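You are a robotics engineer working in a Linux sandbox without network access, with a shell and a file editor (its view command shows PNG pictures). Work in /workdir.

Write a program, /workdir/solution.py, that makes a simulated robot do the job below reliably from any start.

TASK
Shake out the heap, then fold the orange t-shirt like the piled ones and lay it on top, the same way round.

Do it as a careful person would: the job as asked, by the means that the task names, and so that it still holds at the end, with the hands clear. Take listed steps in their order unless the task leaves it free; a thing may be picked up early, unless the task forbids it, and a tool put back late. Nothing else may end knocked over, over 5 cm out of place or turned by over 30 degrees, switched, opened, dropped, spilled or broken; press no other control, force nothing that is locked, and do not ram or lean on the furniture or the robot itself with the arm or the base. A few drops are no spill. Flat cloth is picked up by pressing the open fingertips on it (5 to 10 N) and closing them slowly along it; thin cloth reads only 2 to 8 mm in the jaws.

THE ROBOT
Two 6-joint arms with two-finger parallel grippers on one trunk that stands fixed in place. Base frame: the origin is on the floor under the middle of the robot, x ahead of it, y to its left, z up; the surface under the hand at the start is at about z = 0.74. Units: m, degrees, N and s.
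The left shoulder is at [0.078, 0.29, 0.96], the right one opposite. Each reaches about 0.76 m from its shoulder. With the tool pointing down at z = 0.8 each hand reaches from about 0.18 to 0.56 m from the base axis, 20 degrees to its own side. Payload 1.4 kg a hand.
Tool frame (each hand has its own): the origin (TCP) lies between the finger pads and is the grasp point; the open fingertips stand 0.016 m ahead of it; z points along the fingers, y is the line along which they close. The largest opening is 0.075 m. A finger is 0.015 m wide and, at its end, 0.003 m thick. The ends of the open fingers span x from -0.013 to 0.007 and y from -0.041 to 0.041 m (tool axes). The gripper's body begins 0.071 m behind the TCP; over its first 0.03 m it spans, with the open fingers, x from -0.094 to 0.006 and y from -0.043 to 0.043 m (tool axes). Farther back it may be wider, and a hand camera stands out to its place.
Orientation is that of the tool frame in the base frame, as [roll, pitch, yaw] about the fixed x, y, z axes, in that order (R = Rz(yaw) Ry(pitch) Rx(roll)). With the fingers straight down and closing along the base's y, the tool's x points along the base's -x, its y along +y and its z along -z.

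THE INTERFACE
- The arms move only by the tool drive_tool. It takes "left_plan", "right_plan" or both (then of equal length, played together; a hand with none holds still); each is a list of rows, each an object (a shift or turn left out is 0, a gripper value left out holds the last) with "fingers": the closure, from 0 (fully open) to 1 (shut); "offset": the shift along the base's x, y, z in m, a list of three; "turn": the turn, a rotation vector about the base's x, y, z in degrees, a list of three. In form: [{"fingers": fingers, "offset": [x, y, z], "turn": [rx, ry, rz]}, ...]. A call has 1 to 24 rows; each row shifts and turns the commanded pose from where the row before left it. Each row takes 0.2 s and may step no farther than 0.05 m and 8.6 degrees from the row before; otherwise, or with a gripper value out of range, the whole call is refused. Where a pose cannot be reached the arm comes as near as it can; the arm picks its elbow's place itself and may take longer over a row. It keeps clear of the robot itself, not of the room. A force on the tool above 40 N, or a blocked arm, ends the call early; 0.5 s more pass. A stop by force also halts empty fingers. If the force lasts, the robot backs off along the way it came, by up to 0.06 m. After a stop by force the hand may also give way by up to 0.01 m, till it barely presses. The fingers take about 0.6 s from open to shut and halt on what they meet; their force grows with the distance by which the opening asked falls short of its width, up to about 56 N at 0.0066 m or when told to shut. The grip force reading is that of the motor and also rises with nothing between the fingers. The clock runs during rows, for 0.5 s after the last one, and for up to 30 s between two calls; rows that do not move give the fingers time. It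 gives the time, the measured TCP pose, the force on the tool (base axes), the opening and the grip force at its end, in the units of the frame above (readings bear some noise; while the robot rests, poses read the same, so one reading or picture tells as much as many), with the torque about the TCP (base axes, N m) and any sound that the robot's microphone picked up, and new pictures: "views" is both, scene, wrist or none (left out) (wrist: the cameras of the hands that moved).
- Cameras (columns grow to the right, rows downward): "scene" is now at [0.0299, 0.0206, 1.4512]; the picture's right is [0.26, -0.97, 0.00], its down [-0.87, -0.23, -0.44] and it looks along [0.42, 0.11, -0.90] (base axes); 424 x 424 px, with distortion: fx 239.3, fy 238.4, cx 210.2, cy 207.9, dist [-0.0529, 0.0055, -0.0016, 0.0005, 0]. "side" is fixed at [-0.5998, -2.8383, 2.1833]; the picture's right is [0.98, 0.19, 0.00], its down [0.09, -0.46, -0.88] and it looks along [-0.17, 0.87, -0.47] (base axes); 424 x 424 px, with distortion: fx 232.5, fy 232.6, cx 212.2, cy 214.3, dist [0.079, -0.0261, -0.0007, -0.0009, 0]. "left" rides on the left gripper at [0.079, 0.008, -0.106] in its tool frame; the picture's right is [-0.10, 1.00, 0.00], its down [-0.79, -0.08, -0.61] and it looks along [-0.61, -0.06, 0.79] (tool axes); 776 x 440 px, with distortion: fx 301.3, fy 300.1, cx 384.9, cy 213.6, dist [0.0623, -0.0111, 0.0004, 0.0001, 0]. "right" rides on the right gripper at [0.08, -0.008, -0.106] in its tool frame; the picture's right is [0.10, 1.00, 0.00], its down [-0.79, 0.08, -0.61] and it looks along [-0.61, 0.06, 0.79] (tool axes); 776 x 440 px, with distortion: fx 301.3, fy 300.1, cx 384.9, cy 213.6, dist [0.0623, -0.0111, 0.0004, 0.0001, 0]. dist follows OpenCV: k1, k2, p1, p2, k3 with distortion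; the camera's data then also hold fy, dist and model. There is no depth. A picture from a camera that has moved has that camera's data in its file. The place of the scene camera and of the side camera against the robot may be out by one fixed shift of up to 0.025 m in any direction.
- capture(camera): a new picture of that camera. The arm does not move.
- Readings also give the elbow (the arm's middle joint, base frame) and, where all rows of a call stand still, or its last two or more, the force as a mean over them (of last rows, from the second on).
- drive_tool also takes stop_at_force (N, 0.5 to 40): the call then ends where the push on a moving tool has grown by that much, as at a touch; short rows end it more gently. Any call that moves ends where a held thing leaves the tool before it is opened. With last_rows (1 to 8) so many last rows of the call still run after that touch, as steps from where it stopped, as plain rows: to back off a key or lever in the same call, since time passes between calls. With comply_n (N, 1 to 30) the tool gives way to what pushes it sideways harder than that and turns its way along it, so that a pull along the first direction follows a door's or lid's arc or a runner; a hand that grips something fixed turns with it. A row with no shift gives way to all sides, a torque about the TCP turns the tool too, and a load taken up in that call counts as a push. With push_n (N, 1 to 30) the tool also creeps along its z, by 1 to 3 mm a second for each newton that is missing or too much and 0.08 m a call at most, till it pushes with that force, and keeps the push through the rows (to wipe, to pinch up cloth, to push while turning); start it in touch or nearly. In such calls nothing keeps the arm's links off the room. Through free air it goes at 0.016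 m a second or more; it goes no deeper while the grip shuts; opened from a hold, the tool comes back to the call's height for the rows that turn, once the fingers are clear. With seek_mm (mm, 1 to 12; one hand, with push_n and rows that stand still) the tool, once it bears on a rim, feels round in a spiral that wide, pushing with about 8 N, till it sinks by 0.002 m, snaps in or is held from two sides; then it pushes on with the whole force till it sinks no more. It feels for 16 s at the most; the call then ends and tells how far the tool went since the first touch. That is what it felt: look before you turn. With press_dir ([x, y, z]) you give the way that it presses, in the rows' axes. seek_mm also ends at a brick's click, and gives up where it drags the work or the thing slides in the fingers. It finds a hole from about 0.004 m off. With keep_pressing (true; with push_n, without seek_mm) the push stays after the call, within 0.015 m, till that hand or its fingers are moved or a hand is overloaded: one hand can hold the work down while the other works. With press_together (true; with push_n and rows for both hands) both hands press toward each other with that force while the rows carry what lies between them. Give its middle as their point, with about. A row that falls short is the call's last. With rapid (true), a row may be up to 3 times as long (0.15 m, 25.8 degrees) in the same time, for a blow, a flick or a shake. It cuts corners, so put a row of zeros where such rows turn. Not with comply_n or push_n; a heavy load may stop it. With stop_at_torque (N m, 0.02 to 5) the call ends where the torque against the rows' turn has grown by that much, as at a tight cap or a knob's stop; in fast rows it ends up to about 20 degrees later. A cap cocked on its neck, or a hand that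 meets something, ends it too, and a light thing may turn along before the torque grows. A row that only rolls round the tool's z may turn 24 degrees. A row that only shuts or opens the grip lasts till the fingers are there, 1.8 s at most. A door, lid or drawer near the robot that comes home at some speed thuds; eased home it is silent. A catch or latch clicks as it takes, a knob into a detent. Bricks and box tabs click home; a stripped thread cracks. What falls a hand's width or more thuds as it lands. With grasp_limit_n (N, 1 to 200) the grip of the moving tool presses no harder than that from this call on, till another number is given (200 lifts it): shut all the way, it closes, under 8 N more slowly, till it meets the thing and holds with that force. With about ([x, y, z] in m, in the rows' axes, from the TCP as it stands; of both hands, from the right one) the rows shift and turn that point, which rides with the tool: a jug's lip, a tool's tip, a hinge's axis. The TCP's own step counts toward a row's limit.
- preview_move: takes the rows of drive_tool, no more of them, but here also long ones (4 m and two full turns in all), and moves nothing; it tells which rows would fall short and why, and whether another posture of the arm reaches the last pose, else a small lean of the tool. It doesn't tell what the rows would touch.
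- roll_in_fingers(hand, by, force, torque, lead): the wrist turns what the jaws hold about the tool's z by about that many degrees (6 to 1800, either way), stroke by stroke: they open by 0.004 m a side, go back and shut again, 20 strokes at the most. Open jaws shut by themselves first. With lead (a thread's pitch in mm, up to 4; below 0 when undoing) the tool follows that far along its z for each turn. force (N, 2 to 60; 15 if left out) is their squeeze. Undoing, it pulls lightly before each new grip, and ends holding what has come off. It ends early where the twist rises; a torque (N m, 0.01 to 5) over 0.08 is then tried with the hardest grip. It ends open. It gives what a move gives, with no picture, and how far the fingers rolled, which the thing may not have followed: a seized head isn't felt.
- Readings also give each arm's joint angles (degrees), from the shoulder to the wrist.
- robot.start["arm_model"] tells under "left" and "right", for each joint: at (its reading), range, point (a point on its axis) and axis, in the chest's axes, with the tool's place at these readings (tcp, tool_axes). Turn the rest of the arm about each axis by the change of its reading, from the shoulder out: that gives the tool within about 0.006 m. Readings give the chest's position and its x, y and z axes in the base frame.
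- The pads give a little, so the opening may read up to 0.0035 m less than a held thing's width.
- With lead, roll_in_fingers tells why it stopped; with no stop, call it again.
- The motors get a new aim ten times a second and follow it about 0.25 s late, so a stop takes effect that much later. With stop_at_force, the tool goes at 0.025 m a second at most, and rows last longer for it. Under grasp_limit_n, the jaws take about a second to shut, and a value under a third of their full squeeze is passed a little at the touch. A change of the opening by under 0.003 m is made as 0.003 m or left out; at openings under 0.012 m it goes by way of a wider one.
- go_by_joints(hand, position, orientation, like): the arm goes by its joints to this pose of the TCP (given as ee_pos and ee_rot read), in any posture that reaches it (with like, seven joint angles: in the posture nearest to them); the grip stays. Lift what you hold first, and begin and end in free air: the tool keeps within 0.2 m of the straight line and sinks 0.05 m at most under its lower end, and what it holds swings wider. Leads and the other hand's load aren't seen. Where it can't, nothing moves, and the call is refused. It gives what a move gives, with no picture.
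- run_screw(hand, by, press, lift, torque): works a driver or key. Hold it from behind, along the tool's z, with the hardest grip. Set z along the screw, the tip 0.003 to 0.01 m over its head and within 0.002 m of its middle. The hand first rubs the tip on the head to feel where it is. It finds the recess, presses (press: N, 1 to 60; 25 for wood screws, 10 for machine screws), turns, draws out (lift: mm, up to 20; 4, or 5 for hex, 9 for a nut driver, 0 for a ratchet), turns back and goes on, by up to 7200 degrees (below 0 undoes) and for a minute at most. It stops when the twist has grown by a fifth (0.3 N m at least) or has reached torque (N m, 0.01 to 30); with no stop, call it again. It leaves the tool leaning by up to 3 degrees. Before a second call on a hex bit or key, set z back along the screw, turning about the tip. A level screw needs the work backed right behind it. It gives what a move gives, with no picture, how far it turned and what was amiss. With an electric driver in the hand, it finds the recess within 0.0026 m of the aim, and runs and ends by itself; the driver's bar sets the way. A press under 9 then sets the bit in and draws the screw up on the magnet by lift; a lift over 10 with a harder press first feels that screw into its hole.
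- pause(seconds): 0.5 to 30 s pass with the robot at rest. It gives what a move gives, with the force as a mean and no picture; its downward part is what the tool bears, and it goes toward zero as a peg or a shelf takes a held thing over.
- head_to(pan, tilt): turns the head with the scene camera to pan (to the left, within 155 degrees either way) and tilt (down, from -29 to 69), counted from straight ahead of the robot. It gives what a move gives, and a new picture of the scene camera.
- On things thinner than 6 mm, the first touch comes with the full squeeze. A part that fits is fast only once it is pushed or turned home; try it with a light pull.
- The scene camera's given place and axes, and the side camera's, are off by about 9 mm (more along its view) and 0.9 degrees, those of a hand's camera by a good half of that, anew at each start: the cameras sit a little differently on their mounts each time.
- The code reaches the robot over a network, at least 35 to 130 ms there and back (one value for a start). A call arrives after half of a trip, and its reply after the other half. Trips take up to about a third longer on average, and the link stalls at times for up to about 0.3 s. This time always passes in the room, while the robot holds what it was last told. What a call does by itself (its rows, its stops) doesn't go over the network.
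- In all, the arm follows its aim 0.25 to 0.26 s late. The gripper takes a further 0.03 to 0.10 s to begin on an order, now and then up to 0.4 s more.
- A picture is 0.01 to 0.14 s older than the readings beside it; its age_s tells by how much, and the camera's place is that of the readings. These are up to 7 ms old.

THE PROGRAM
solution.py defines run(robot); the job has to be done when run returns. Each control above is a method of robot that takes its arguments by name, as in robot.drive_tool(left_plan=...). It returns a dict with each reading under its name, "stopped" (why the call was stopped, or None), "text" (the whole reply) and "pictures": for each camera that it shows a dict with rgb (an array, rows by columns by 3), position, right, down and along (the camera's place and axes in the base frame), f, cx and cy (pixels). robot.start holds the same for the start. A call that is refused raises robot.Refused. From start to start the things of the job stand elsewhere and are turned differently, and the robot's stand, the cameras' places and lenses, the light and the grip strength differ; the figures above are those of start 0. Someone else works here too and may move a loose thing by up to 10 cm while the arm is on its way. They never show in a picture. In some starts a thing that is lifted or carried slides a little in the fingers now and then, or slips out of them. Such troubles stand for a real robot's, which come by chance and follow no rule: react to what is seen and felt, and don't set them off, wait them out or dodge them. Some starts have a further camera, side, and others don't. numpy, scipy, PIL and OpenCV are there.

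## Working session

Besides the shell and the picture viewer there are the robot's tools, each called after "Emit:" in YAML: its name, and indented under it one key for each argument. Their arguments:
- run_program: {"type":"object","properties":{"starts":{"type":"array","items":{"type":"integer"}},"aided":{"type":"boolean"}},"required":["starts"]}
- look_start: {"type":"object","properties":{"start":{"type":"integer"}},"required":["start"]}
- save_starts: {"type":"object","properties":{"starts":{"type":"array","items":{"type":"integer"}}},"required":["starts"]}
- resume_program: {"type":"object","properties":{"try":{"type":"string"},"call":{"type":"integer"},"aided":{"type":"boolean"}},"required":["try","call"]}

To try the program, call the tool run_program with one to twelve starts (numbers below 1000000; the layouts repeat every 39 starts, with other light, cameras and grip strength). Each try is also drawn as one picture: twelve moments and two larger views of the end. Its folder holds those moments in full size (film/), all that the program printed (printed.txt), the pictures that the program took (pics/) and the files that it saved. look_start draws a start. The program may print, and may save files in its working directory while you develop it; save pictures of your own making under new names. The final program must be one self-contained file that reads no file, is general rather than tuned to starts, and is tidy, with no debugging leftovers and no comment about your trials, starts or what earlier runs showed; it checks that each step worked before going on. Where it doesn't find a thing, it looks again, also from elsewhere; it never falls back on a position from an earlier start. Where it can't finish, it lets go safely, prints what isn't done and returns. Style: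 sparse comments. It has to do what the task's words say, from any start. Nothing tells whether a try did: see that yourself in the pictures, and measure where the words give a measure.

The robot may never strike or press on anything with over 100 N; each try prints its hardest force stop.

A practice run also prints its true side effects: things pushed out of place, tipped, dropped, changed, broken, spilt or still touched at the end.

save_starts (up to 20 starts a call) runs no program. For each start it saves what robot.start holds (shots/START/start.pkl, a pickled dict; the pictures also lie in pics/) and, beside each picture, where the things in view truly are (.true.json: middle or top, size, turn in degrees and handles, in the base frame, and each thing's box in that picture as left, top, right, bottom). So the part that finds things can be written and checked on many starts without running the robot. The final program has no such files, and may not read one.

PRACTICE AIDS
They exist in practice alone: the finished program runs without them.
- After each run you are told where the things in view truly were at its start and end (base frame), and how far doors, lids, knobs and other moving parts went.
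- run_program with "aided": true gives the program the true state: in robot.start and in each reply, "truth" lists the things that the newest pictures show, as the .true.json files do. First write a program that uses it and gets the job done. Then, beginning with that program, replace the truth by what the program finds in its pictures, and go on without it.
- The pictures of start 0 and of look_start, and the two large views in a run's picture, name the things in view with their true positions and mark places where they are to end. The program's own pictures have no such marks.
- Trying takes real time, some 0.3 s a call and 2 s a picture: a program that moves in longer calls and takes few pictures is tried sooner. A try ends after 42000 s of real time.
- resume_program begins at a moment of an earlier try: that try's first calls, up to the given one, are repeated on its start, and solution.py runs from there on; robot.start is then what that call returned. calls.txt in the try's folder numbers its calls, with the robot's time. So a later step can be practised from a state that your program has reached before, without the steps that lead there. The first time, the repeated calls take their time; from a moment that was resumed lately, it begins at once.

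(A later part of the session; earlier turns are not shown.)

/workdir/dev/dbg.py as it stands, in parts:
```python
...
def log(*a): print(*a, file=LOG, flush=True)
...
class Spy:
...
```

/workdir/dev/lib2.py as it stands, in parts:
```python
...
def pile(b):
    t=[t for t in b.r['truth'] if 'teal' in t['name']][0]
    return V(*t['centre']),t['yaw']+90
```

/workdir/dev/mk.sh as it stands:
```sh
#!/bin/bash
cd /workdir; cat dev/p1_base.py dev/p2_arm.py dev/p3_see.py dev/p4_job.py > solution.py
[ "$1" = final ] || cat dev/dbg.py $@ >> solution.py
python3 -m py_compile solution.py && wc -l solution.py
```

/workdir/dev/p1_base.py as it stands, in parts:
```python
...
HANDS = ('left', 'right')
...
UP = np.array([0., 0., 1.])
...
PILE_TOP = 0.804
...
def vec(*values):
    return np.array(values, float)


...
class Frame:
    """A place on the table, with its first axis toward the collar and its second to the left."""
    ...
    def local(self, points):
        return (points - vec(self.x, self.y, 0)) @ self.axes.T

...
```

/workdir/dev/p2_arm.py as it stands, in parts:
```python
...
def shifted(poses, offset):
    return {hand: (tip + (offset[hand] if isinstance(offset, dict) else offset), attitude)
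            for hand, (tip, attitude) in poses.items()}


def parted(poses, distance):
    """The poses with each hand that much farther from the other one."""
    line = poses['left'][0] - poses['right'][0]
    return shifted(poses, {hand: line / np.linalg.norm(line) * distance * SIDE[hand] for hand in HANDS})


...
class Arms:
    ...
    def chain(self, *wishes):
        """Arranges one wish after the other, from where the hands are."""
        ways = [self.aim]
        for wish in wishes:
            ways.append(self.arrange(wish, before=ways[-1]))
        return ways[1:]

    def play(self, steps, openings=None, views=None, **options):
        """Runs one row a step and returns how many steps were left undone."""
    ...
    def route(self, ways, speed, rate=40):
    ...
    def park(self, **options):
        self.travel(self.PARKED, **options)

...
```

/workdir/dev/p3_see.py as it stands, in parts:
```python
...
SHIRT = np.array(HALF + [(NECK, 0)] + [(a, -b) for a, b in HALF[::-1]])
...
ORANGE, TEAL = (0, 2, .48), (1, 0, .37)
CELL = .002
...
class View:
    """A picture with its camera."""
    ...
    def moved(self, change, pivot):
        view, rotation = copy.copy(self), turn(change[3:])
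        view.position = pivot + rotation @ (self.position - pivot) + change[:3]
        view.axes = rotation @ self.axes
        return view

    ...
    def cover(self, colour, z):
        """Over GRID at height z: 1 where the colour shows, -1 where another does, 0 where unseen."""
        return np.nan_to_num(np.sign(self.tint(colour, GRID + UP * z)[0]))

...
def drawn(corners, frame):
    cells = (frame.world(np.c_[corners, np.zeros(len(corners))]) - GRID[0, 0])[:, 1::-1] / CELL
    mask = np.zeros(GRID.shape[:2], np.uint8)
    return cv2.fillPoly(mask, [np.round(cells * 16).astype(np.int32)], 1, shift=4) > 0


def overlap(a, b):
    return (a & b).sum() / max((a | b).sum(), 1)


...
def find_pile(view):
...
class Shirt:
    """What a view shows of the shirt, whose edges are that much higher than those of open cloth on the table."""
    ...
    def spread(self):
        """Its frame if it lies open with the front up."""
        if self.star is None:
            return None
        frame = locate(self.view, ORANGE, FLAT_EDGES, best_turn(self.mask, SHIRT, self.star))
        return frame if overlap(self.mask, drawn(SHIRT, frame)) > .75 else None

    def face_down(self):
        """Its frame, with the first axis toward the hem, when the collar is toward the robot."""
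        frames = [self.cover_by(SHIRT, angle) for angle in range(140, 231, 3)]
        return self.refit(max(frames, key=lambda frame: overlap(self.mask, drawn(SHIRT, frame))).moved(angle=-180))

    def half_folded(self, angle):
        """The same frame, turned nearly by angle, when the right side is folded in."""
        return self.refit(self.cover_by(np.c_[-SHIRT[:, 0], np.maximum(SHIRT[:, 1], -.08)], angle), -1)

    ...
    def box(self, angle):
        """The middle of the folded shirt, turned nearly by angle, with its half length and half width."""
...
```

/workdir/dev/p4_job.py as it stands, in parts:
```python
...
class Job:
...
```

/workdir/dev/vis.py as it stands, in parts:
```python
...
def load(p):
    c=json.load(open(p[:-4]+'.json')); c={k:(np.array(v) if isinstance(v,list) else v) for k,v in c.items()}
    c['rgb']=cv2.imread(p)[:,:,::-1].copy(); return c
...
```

```bash
cd /workdir && sed -i "s|T=\[l for l in L.split('\\\\n') if ' T c' in l\]\[-1\]; p=Frame(\*map(float,re.findall(r'pile \\\\((\[^)\]\*)\\\\)',T)\[-1\].split()))|T=[l for l in L.split('\\\\n') if ' T c' in l][-1]; p=Frame(*map(float,re.findall(r'pile \\\\(([^)]*)\\\\) corners',L)[-1].split()))|" dev/la.py && python3 dev/la.py runs/052_start* runs/051_start*
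```

```text
052_start12  star  -29    2 a-16 q 43 col  66   1 | end star  -27   -3 a -8 | near  -98   -3 a -2 far  66   2 neck  71 -10 | perr 2 0
052_start15  star   -7   10 a -8 q 59 col  69   0 | end star  -13   14 a -8 | near  -72    7 a -5 far  87  -1 neck  94  -2 | perr 5 -8
052_start17  star   34   38 a 12 q 12 col  80  19 | end star  -15   18 a  0 | near  -72   10 a  2 far  84  10 neck  92   9 | perr -4 -2
052_start2   star   -5   -5 a-12 q 78 col  79  -6 | end star   -3   -5 a-12 | near  -62   -2 a -1 far  96 -12 neck  93 -15 | perr 2 -4
052_start4   star   -7   -7 a -8 q 79 col  71   3 | end star   -7   -3 a-12 | near  -66    0 a -1 far  88  -8 neck  95 -18 | perr -4 -1
052_start40  star   -7   -7 a -4 q 73 col  78   3 | end star  -23   18 a-16 | near  -65   10 a-12 far  86 -19 neck  95 -25 | perr 18 -33
052_start46  star   -5    6 a 12 q 71 col  78  15 | end star   -5    6 a  8 | near  -61   -4 a  6 far  96  16 neck  92  29 | perr 2 -3
052_start49  star  -19    8 a-12 q 65 col  81   5 | end star  -19    4 a -8 | near  -78    1 a  5 far  78   4 neck  92   0 | perr -3 0
052_start57  star  -11    2 a  0 q 63 col  81  10 | end star   -9    2 a  0 | near  -70   -6 a  6 far  88   8 neck  97  13 | perr 0 0
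052_start58  star   -9   10 a  8 q 71 col  74  23 | end star   -7   12 a  4 | near  -65    0 a 11 far  88  13 neck  96  24 | perr 0 0
052_start9   star   -9   30 a 20 q 60 col  78  26 | end star   -5   28 a 20 | near  -47  -13 a 25 far  95  26 neck  95  35 | perr -2 0
051_start0   star  -13   12 a -4 q 70 col  74  11 | end star  -13   12 a -4 | near  -89    6 a -1 far  86   2 neck  97   6 | perr 1 0
051_start1   star  -27   -9 a -8 q 68 col  72  -3 | end star  -31    6 a-20 | near  -85   16 a-13 far  69 -14 neck  80 -12 | perr -1 -13
051_start11  star  -19   -5 a  4 q 65 col  72   0 | end star  -29   12 a -4 | near  -92    0 a  2 far  80   8 neck  79  18 | perr 9 -8
051_start12  star  -25    4 a  8 q 49 col  71  10 | end star  -21    6 a  0 | near  -79   -5 a  6 far  69   7 neck  83   1 | perr 2 0
051_start13  star   -7   44 a  8 q 13 col  48 -12 | end star  -51    6 a -4 | near -109    1 a  4 far  52   5 neck  58   1 | perr -8 4
051_start14  star  -27    8 a -8 q 58 col  84  11 | end star  -29   10 a-12 | near  -95   11 a -5 far  83   3 neck  91  12 | perr -5 0
051_start3   star  -23   -5 a 16 q 26 col  75   0 | end star  -25   -3 a  0 | near -105   -9 a  7 far  73  -2 neck  85  -1 | perr -1 4
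051_start41  star  -23    4 a -8 q 72 col  76  -4 | end star  -21    6 a-12 | near  -90   12 a -9 far  81  -7 neck  91  -8 | perr -5 -3
051_start45  star  -35   14 a-12 q 33 col  74   6 | end star  -31   10 a  0 | near -102    5 a  0 far  65   2 neck  81   1 | perr 0 0
051_start5   star  -27    4 a  0 q 70 col  74   5 | end star  -27    4 a  0 | near  -95   -9 a  6 far  74   3 neck  85   7 | perr -2 2
051_start55  star  -29   -9 a  8 q 75 col  71   7 | end star  -31   -7 a  4 | near  -93   -3 a  4 far  64   0 neck  78  -8 | perr -1 0
051_start8   star  -23   -5 a  0 q 68 col  74  -7 | end star  -23   -3 a -4 | near  -96   -6 a -1 far  90   0 neck  91 -18 | perr 1 -1
```

```bash
cd /workdir && cat dev/t4.py; tail -12 runs/052_start40/calls.txt | cut -c1-400; ls runs/052_start40/film; grep -v ' T c' runs/051_start1/log.txt | tail -12 | cut -c1-170;  grep -v ' T c' runs/051_start11/log.txt | tail -12 | cut -c1-170
```

```text
exec(''.join(open(f'/workdir/dev/{n}.py').read() for n in('p1_base','p2_arm','p3_see','p4_job')).replace("JOINT_HIGH[2] - arm.joints[:, 2]) - 15)","JOINT_HIGH[2] - arm.joints[:, 2]) - P['elbow'])"))
np.set_printoptions(precision=2,suppress=True,linewidth=200)
import json
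def show(t,p,f):
    s=t
    for h in HANDS:
        R=p.axes@f[h][1]; y=R[:,1]*np.sign(R[0,1]+R[2,1]); z=R[:,2]
        s+=' | %s pitch %3d yskew %3d lean %3d j%s'%(h[0],np.degrees(np.arctan2(y[2],y[0])),np.degrees(np.arcsin(y[1])),np.degrees(np.arcsin(-z[1]*SIDE[h])),Posture(h,*f[h]).joints.round().astype(int)[2:])
    print(s)
for n in (0,11,5,2,13,12):
  T=json.load(open(f'/workdir/shots/{n}/pics/000_scene.true.json'))['things']; p=[t for t in T if 'teal' in t['name']][0]; p=Frame(*p['centre'][:2],p['yaw']+90)
  for elbow,pitch in ((15,35),(3,35),(3,65)) if n in(0,11) else ((15,35),(15,65)):
    P['elbow']=elbow; g=Frame(.42,.06,5); f=arrange(astride(g,FLOOR+.03,.05,-15),level=True)
    over=p.moved(.05,.008) if n in(0,11) else p.moved(.085)
    for s in (0,.25,.5,.75,1): f=arrange(astride(g.moved(-.06).toward(over,s),.99,.05,10+(pitch-10)*s),pile=p,before=f)
    f=arrange(astride(over,.95,.05,pitch),pile=p,before=f); show('%2d e%2d p%d %.3f'%(n,elbow,pitch,np.linalg.norm(f['left'][0][:2]-(.06,.3))),p,f)
  f=arrange(astride(p.moved(-.06),.832,.05,50),pile=p,before=f); show('   end          ',p,f)
76 195.8 s drive_tool
77 198.2 s drive_tool
78 201.9 s drive_tool
79 206.8 s drive_tool
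80 210.5 s drive_tool
81 211.7 s drive_tool
82 213.8 s drive_tool
83 219.3 s drive_tool
84 220.1 s drive_tool
85 222.5 s drive_tool
86 224.7 s drive_tool
87 228.7 s drive_tool
00_0s.png
01_20s.png
02_36s.png
03_57s.png
04_77s.png
05_96s.png
06_115s.png
07_134s.png
08_160s.png
09_181s.png
10_207s.png
11_229s.png
075 stack>gather                 t=190/1220 | l [0.422 0.092 0.753] e[10 -2 10] F[4 1 4] g0.0084 | r [0.435 0.016 0.747] e[14  4 12] F[5 0 2] g0.0068
076 stack>roll>carry             t=194/1284 | l [0.356 0.089 0.991] e[ 3 -2 -2] F[-1  0 -3] g0.0080 | r [0.367 0.004 0.981] e[ 0  1 -6] F[ 0  0 -2] g0.0065
077 stack>roll>carry             t=198/1387 | l [ 0.463 -0.327  0.999] e[4 2 6] F[ 1 -3 -1] g0.0072 | r [ 0.502 -0.4    0.985] e[-1  7 -2] F[-6  8 -2] g0.0061
078 stack>roll>carry             t=202/1453 | l [ 0.359 -0.386  0.856] e[10 -1 19] F[-2  8  2] g0.0072 | r [ 0.393 -0.455  0.838] e[-1  8  7] F[-1  5  2] g0.0061
       landing [73. -3.]
079 stack>let_go                 t=208/1540 | l [ 0.356 -0.386  0.852] e[ 7  0 15] F[-1  5  1] g0.0304 | r [ 0.394 -0.459  0.835] e[0 4 4] F[-2  4  1] g0.0300
080 stack>let_go                 t=210/1562 | l [ 0.324 -0.332  0.916] e[ 6 -1 -3] F[ 3 -9 -1] g0.0304 | r [ 0.384 -0.514  0.914] e[ -1   2 -10] F[-2  5 -1] g0.0300
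081 park>travel                  t=215/1565 | l [0.301 0.518 0.955] e[6 2 1] F[-1 -1  0] g0.0304 | r [ 0.215 -0.576  0.969] e[ 3  1 -4] F[ 3 -4  2] g0.0300
082 park>travel                  t=216/1566 | l [0.255 0.522 0.961] e[5 2 1] F[2 3 2] g0.0304 | r [ 0.204 -0.579  0.976] e[ 4  1 -4] F[ 2 -4  1] g0.0300
083 _run_code>closeup>travel     t=218/1568 | r [ 0.403 -0.404  0.922] e[-2  4  2] F[0 0 1] g0.0745
084 _run_code>closeup>travel     t=221/1570 | r [ 0.45  -0.495  0.893] e[0 2 3] F[ 0 -1 -1] g0.0745
085 closeup>park>travel          t=224/1573 | l [0.254 0.522 0.961] e[4 2 1] F[2 3 0] g0.0304 | r [ 0.204 -0.581  0.976] e[ 4 -1 -4] F[ 2 -4  2] g0.0745
086 stack>gather                 t=214/1325 | l [0.43  0.096 0.749] e[ 9 -8 11] F[3 0 5] g0.0080 | r [0.449 0.027 0.751] e[ 7  6 16] F[4 1 2] g0.0073
087 stack>roll>carry             t=218/1404 | l [0.363 0.089 0.996] e[ 1 -6 -4] F[ 3 -2  0] g0.0077 | r [0.38  0.008 0.995] e[-2 -1 -6] F[5 2 0] g0.0073
088 stack>roll>carry             t=223/1490 | l [ 0.53  -0.316  1.008] e[-3 -3  8] F[ 2 -2  0] g0.0073 | r [ 0.553 -0.391  1.003] e[-4  8  1] F[-3  4  0] g0.0070
089 stack>roll>carry             t=227/1559 | l [ 0.415 -0.354  0.845] e[ 3 -7 13] F[-4 13  4] g0.0073 | r [ 0.438 -0.428  0.839] e[1 4 6] F[-2  5  2] g0.0070
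       landing [78. -7.]
090 stack>roll>carry             t=228/1578 | l [ 0.41  -0.356  0.843] e[ 3 -8 11] F[ 2 -3  0] g0.0073 | r [ 0.433 -0.43   0.838] e[2 3 5] F[0 1 0] g0.0070
091 stack>let_go                 t=229/1591 | l [ 0.41  -0.354  0.842] e[ 3 -6  9] F[ 1 -1  0] g0.0304 | r [ 0.433 -0.433  0.837] e[1 0 4] F[1 0 1] g0.0301
092 stack>let_go                 t=231/1607 | l [ 0.376 -0.297  0.902] e[ 1 -1 -6] F[ 3 -8 -4] g0.0304 | r [ 0.414 -0.483  0.923] e[-1  1 -3] F[-1  2 -1] g0.0301
093 park>travel                  t=236/1611 | l [0.253 0.523 0.958] e[ 3  3 -2] F[4 3 1] g0.0304 | r [ 0.201 -0.581  0.977] e[ 1 -1 -3] F[ 3 -2  1] g0.0301
094 _run_code>closeup>travel     t=239/1612 | r [ 0.458 -0.393  0.923] e[-5 -5  3] F[-7  2 -2] g0.0745
095 _run_code>closeup>travel     t=241/1614 | r [ 0.479 -0.49   0.894] e[ 0 -3  4] F[-5  3 -1] g0.0745
096 closeup>park>travel          t=245/1617 | l [0.253 0.523 0.958] e[ 3  3 -2] F[2 2 0] g0.0304 | r [ 0.201 -0.584  0.977] e[ 1 -4 -3] F[ 4 -5  2] g0.0745
```

```bash
cd /workdir && python3 - <<'E'
import cv2,glob,numpy as np
ims=[]
for d,k in (('052_start40',-2),('052_start40',-1),('051_start1',-2),('051_start11',-2)):
    f=sorted(glob.glob('runs/%s/pics/*_scene.png'%d))[k]; im=cv2.imread(f)[110:300,190:424].astype(np.float32); im=(im*110/im.mean()).clip(0,255).astype(np.uint8)
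    ims.append(cv2.resize(im,None,fx=2.4,fy=2.4,interpolation=cv2.INTER_CUBIC))
cv2.imwrite('m.png',np.vstack([np.hstack(ims[:2]),np.hstack(ims[2:])]))
E
```

```text
(no output)
```

View /workdir/m.png

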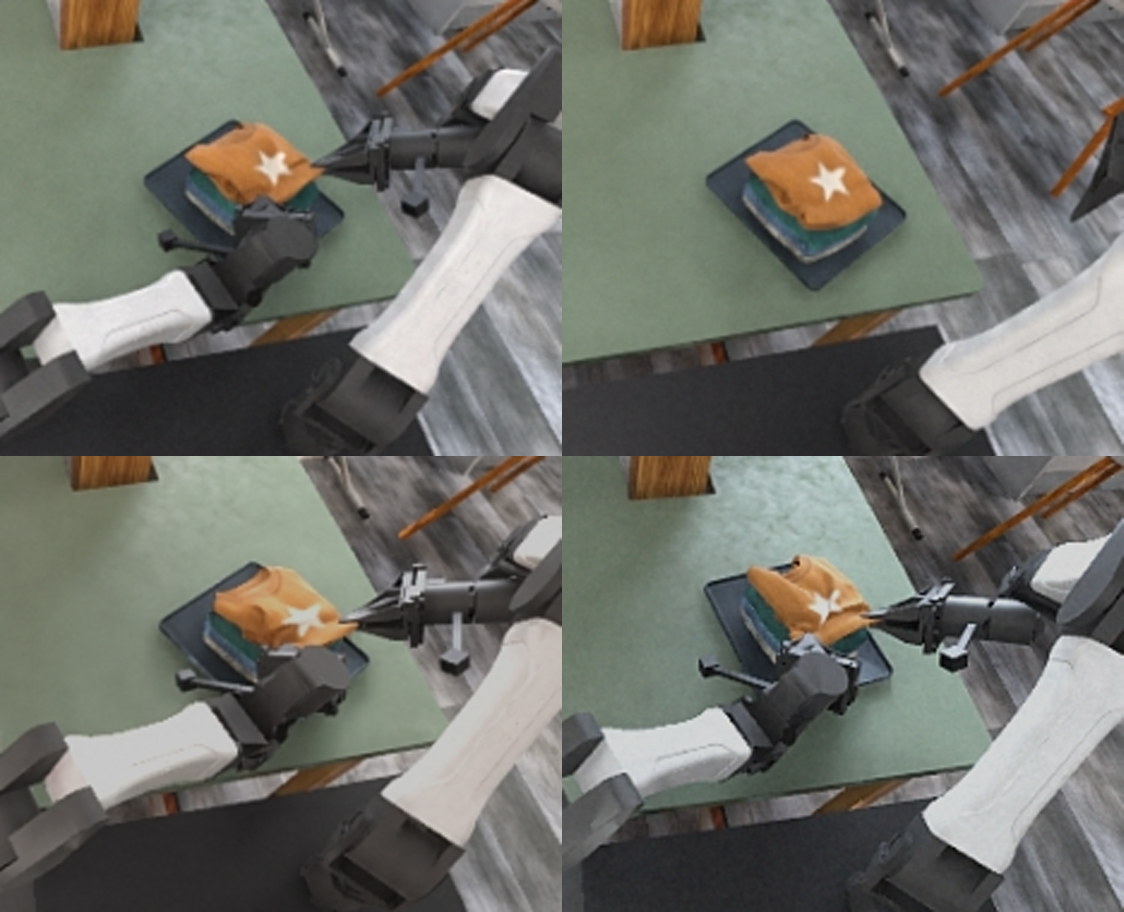

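```bash
cd /workdir && cat > dev/x.py <<'E'
def run(robot):
    spy = Spy(robot); job = Job(spy); arms = job.arms
    job.pile = arms.pile = Frame(.44, -.405, 26.6)
    arms.aim = shifted(arms.aim, {'left': -vec(4, -2, 16) / 1e3, 'right': -vec(-3, 6, 10) / 1e3})
    for h in HANDS: log(h, (job.pile.axes @ arms.aim[h][1]).round(2).T.tolist())
    arms.play([arms.aim] * 2, openings=[.03], views='both')
    back = shifted(arms.aim, {hand: -.04 * attitude[:, 2] for hand, (_, attitude) in arms.aim.items()})
    ways = arms.chain(back, shifted(parted(back, .025), UP * .07))
    for w in ways:
        for h in HANDS: log(h, (job.pile.axes @ w[h][1]).round(2).T.tolist())
    steps = arms.route(ways, .1)
    for i in range(0, len(steps), 2): arms.play(steps[i:i + 2], views='both')
    arms.park(views='scene')
E
dev/mk.sh dev/x.py
```

```text
1219 solution.py
```

Emit:
resume_program:
  try: "052_start40"
  call: 80
  aided: true

```text
start 40: the program ran to its end; ended at 221 s after 6 calls; force stops 0; side effects: none; picture: runs/053_start40/film.png
truly, at the start (base frame, m): orange baby t-shirt middle [0.498, 0.038, 0.742], its own corners (two of the hem, then the upper outer ends) [[0.31, 0.165, 0.742], [0.321, -0.104, 0.744], [0.594, -0.167, 0.743], [0.576, 0.251, 0.743]], the middle of its top edge [0.658, 0.045, 0.742], 100% lying open; folded teal t-shirt middle [0.431, -0.394, 0.794], turned -63.0 degrees; folded blue t-shirt middle [0.433, -0.39, 0.774], turned -63.0 degrees; folded cream t-shirt middle [0.432, -0.393, 0.754], turned -64.0 degrees; clothes tray middle [0.432, -0.393, 0.746], turned -63.0 degrees
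truly, at the end (base frame, m): orange baby t-shirt middle [0.412, -0.378, 0.821], its own corners (two of the hem, then the upper outer ends) [[0.459, -0.358, 0.81], [0.46, -0.39, 0.807], [0.427, -0.373, 0.83], [0.421, -0.374, 0.818]], the middle of its top edge [0.505, -0.372, 0.791], 28% lying open; folded teal t-shirt middle [0.406, -0.377, 0.794], turned -73.0 degrees; folded blue t-shirt middle [0.41, -0.37, 0.774], turned -72.0 degrees; folded cream t-shirt middle [0.408, -0.374, 0.754], turned -73.0 degrees; clothes tray middle [0.432, -0.393, 0.746], turned -63.0 degrees
```

```bash
cd /workdir && cut -c1-230 runs/053_start40/log.txt | sed 's/own \[\[.*\]\] pile/pile/; s/corners.*//'; ls runs/053_start40/pics | tr '\n' ' '; python3 - <<'E'
import cv2,glob,numpy as np
ims=[]
for f in sorted(glob.glob('runs/053_start40/pics/*_left.png'))[:3]:
    a=cv2.imread(f)[:340,150:650]; s=cv2.imread(f.replace('left','scene'))[110:300,150:424]
    s=cv2.resize((s*110./s.mean()).clip(0,255).astype(np.uint8),(490,340),interpolation=cv2.INTER_CUBIC); ims.append(np.hstack([a,s]))
cv2.imwrite('m.png',np.vstack(ims))
E
```

```text
left [[0.75, 0.29, -0.59], [0.62, 0.01, 0.79], [0.24, -0.96, -0.17]]
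right [[-0.36, 0.89, 0.29], [0.62, -0.01, 0.79], [0.7, 0.46, -0.54]]
001 _run_module_as_main>_run_code t=212/17 | l [ 0.368 -0.386  0.853] e[ 3 -2 16] F[0 4 2] g0.0300 | r [ 0.413 -0.458  0.836] e[-2  3  7] F[ 1 -1  0] g0.0300
      T c [0.438, -0.394, 0.823] top 0.851 open 0.27 neck [0.527, -0.373, 0.791] pile (0.431 -0.394 27.0) 
left [[0.73, 0.37, -0.58], [0.62, 0.01, 0.79], [0.3, -0.93, -0.22]]
right [[-0.3, 0.92, 0.24], [0.62, -0.01, 0.79], [0.73, 0.38, -0.57]]
left [[0.75, 0.29, -0.59], [0.62, 0.01, 0.79], [0.24, -0.96, -0.17]]
right [[-0.17, 0.98, 0.14], [0.62, -0.01, 0.79], [0.77, 0.22, -0.6]]
002 _run_module_as_main>_run_code t=213/38 | l [ 0.342 -0.355  0.842] e[ 2  0 -1] F[0 2 1] g0.0300 | r [ 0.397 -0.485  0.85 ] e[-3  5 -1] F[ 2 -3 -2] g0.0300
      T c [0.412, -0.378, 0.821] top 0.847 open 0.27 neck [0.505, -0.372, 0.791] pile (0.406 -0.377 17.0) 
003 _run_module_as_main>_run_code t=214/52 | l [ 0.333 -0.34   0.866] e[ -1   3 -11] F[ 2 -8 -3] g0.0300 | r [ 0.401 -0.497  0.885] e[-3  5 -1] F[ 0 -3 -1] g0.0300
      T c [0.412, -0.378, 0.822] top 0.849 open 0.27 neck [0.505, -0.372, 0.791] pile (0.406 -0.377 17.0) 
004 _run_module_as_main>_run_code t=215/66 | l [ 0.329 -0.329  0.903] e[ 0  2 -8] F[ 3 -8 -3] g0.0300 | r [ 0.405 -0.509  0.919] e[-5  4 -3] F[ 2 -4  0] g0.0300
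      T c [0.412, -0.378, 0.821] top 0.848 open 0.28 neck [0.505, -0.372, 0.791] pile (0.406 -0.377 17.0) 
005 _run_code>park>travel        t=221/71 | l [0.294 0.523 0.954] e[-2  4  0] F[2 2 0] g0.0300 | r [ 0.216 -0.576  0.973] e[ 2  1 -1] F[1 1 0] g0.0300
006 _run_code>park>travel        t=221/72 | l [0.248 0.524 0.961] e[-2  4  1] F[4 3 2] g0.0300 | r [ 0.201 -0.579  0.98 ] e[1 1 0] F[ 2 -3  0] g0.0300
      T c [0.412, -0.378, 0.821] top 0.848 open 0.28 neck [0.505, -0.372, 0.791] pile (0.406 -0.377 17.0) 
109_scene.json 109_scene.png 110_left.json 110_left.png 110_right.json 110_right.png 110_scene.json 110_scene.png 111_left.json 111_left.png 111_right.json 111_right.png 111_scene.json 111_scene.png 112_left.json 112_left.png 112_right.json 112_right.png 112_scene.json 112_scene.png 113_left.json 113_left.png 113_right.json 113_right.png 113_scene.json 113_scene.png 115_scene.json 115_scene.png 
```

View /workdir/m.png

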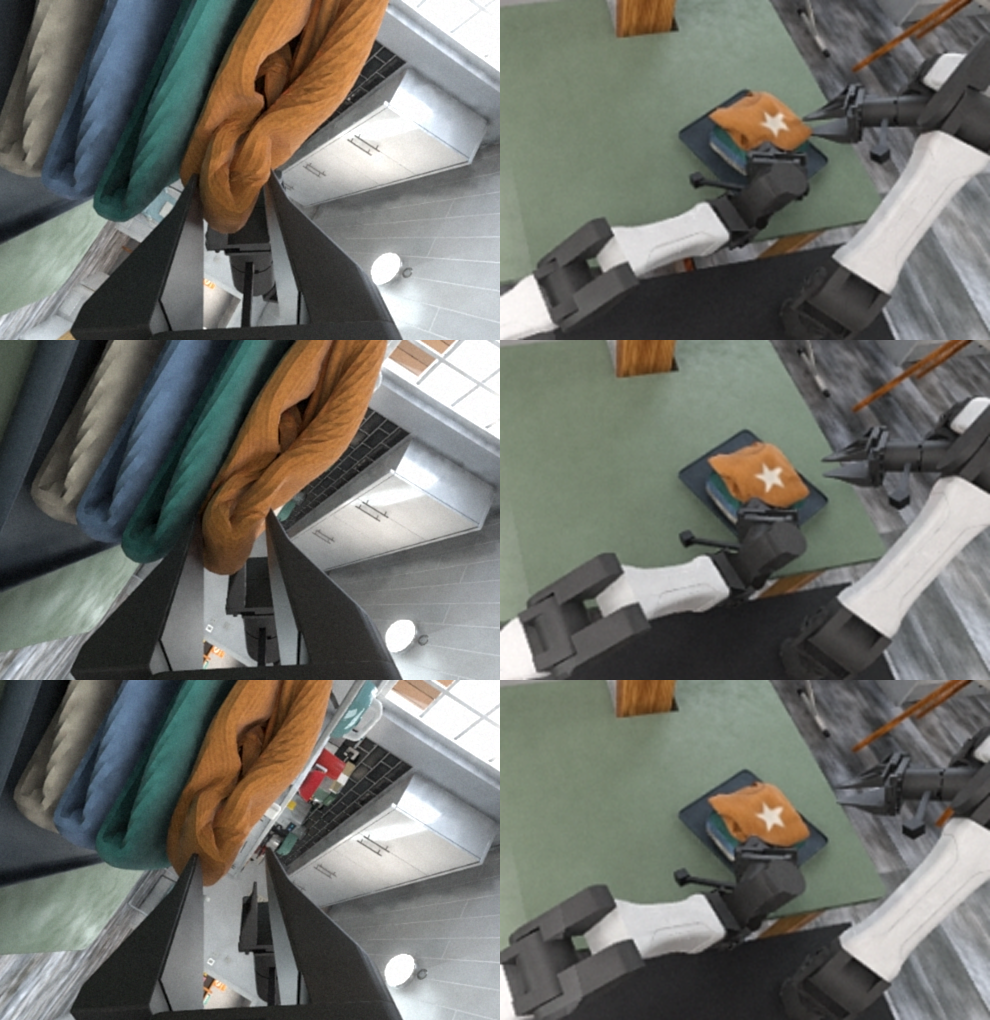

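```bash
cd /workdir && cat > dev/ck.py <<'E'
# ck.py dirs : figures for the step checks, and the pile as seen with the packet lifted
import sys,glob,re,pickle,os
sys.path.insert(0,'/workdir/dev'); from sv import *
import vis
from collections import defaultdict
S=defaultdict(list)
for d in sys.argv[1:]:
    L=[l for l in open(d+'/log.txt') if re.match(r'\d\d\d ',l)]
    for f in sorted(glob.glob(d+'/see*.npz'))[3:]:
        n=int(f[-7:-4]); nxt=[l for l in L if int(l[:3])>n]
        if not nxt: continue
        k=nxt[0].split()[1].split('>')[0]; v=load(f); sh=Shirt(v); a0=sh.area
        if k in('smooth','fold_right'): b=sh.face_down(); S[k].append((a0,overlap(sh.mask,drawn(SHIRT,b.moved(angle=180))),b.angle,sh.star is None))
        if k=='fold_left': b=sh.half_folded(5); S[k].append((a0,overlap(sh.mask,drawn(np.c_[-SHIRT[:,0],np.maximum(SHIRT[:,1],-.08)],b)),b.angle,sh.star is None))
        if k in('fold_hem','stack'): sh=Shirt(v,.005 if k=='fold_hem' else .013); b,l,w=sh.box(5); S[k].append((a0,2*l,2*w,sh.area/4/l/w,sh.star is None))
        if k=='shake_out': b=sh.spread(); S[k].append((a0,overlap(sh.mask,drawn(SHIRT,b))))
for k,v in S.items(): v=np.array(v,float); print(k,len(v),v.min(0).round(3),v.max(0).round(3))
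E
python3 dev/ck.py runs/05[012]_start*; python3 - <<'E'
import sys,glob,re,pickle,os
sys.path.insert(0,'/workdir/dev'); from sv import *
import vis
for d in sorted(glob.glob('runs/052_start*'))+sorted(glob.glob('runs/051_start*')):
    if not os.path.exists(d+'/cam.pkl'): continue
    L=open(d+'/log.txt').read(); k=len(re.findall(r'stack>roll',L))
    sh,tw=pickle.load(open(d+'/cam.pkl','rb')); v=View(vis.load(sorted(glob.glob(d+'/pics/*_scene.png'))[-1-k])); v.position=v.position+sh; v.axes=v.axes@tw
    fr=Frame(*map(float,re.findall(r'see: pile \(([^)]*)\)',L)[-1].split())); p=find_pile(v)
    print(d[5:],'%.4f'%((v.cover(TEAL,PILE_TOP-.01)>0).sum()*CELL**2),None if p is None else ((fr.local(p(0,0))[:2]*1e3).round(),round(p.angle-fr.angle,1)),end=' | ')
E
```

```text
smooth 36 [ 0.085  0.794 -2.93   1.   ] [0.097 0.921 8.087 1.   ]
fold_right 37 [ 0.088  0.839 -1.363  1.   ] [0.098 0.924 8.218 1.   ]
fold_left 36 [ 0.066  0.806 -2.755  1.   ] [0.077 0.909 8.465 1.   ]
fold_hem 40 [0.039 0.325 0.122 0.93  1.   ] [0.048 0.345 0.15  0.977 1.   ]
stack 53 [0.025 0.173 0.138 0.936 1.   ] [0.03  0.198 0.164 0.978 1.   ]
shake_out 24 [0.099 0.948] [0.102 0.973]
052_start12 0.0259 (array([-0.,  1.]), np.float64(-0.2)) | 052_start15 0.0253 (array([-0.,  0.]), np.float64(0.6)) | 052_start17 0.0224 (array([2., 0.]), np.float64(1.0)) | 052_start2 0.0243 (array([ 0., -0.]), np.float64(-0.0)) | 052_start4 0.0253 (array([-0.,  0.]), np.float64(-0.5)) | 052_start40 0.0240 (array([1., 1.]), np.float64(1.9)) | 052_start46 0.0246 (array([-0.,  1.]), np.float64(-0.1)) | 052_start49 0.0249 (array([-1., -0.]), np.float64(-0.3)) | 052_start57 0.0244 (array([ 0., -0.]), np.float64(-0.4)) | 052_start58 0.0244 (array([-0., -0.]), np.float64(0.3)) | 052_start9 0.0242 (array([ 0., -0.]), np.float64(0.1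)) | 051_start0 0.0253 (array([-0.,  0.]), np.float64(0.0)) | 051_start1 0.0234 (array([-1., -0.]), np.float64(-1.1)) | 051_start11 0.0241 (array([-1., -0.]), np.float64(0.4)) | 051_start12 0.0256 (array([-0.,  1.]), np.float64(-0.2)) | 051_start13 0.0253 (array([ 0., -0.]), np.float64(-0.0)) | 051_start14 0.0207 (array([1., 0.]), np.float64(0.4)) | 051_start3 0.0257 (array([-0., -0.]), np.float64(-0.0)) | 051_start41 0.0248 (array([ 0., -0.]), np.float64(-0.2)) | 051_start45 0.0243 (array([-0.,  0.]), np.float64(-0.1)) | 051_start5 0.0242 (array([0., 0.]), np.float64(-0.1)) | 051_start55 0.0242 (array([1., 1.]), np.float64(-0.2)) | 051_start8 0.0246 (array([-0.,  0.]), np.float64(-0.6)) | 
```

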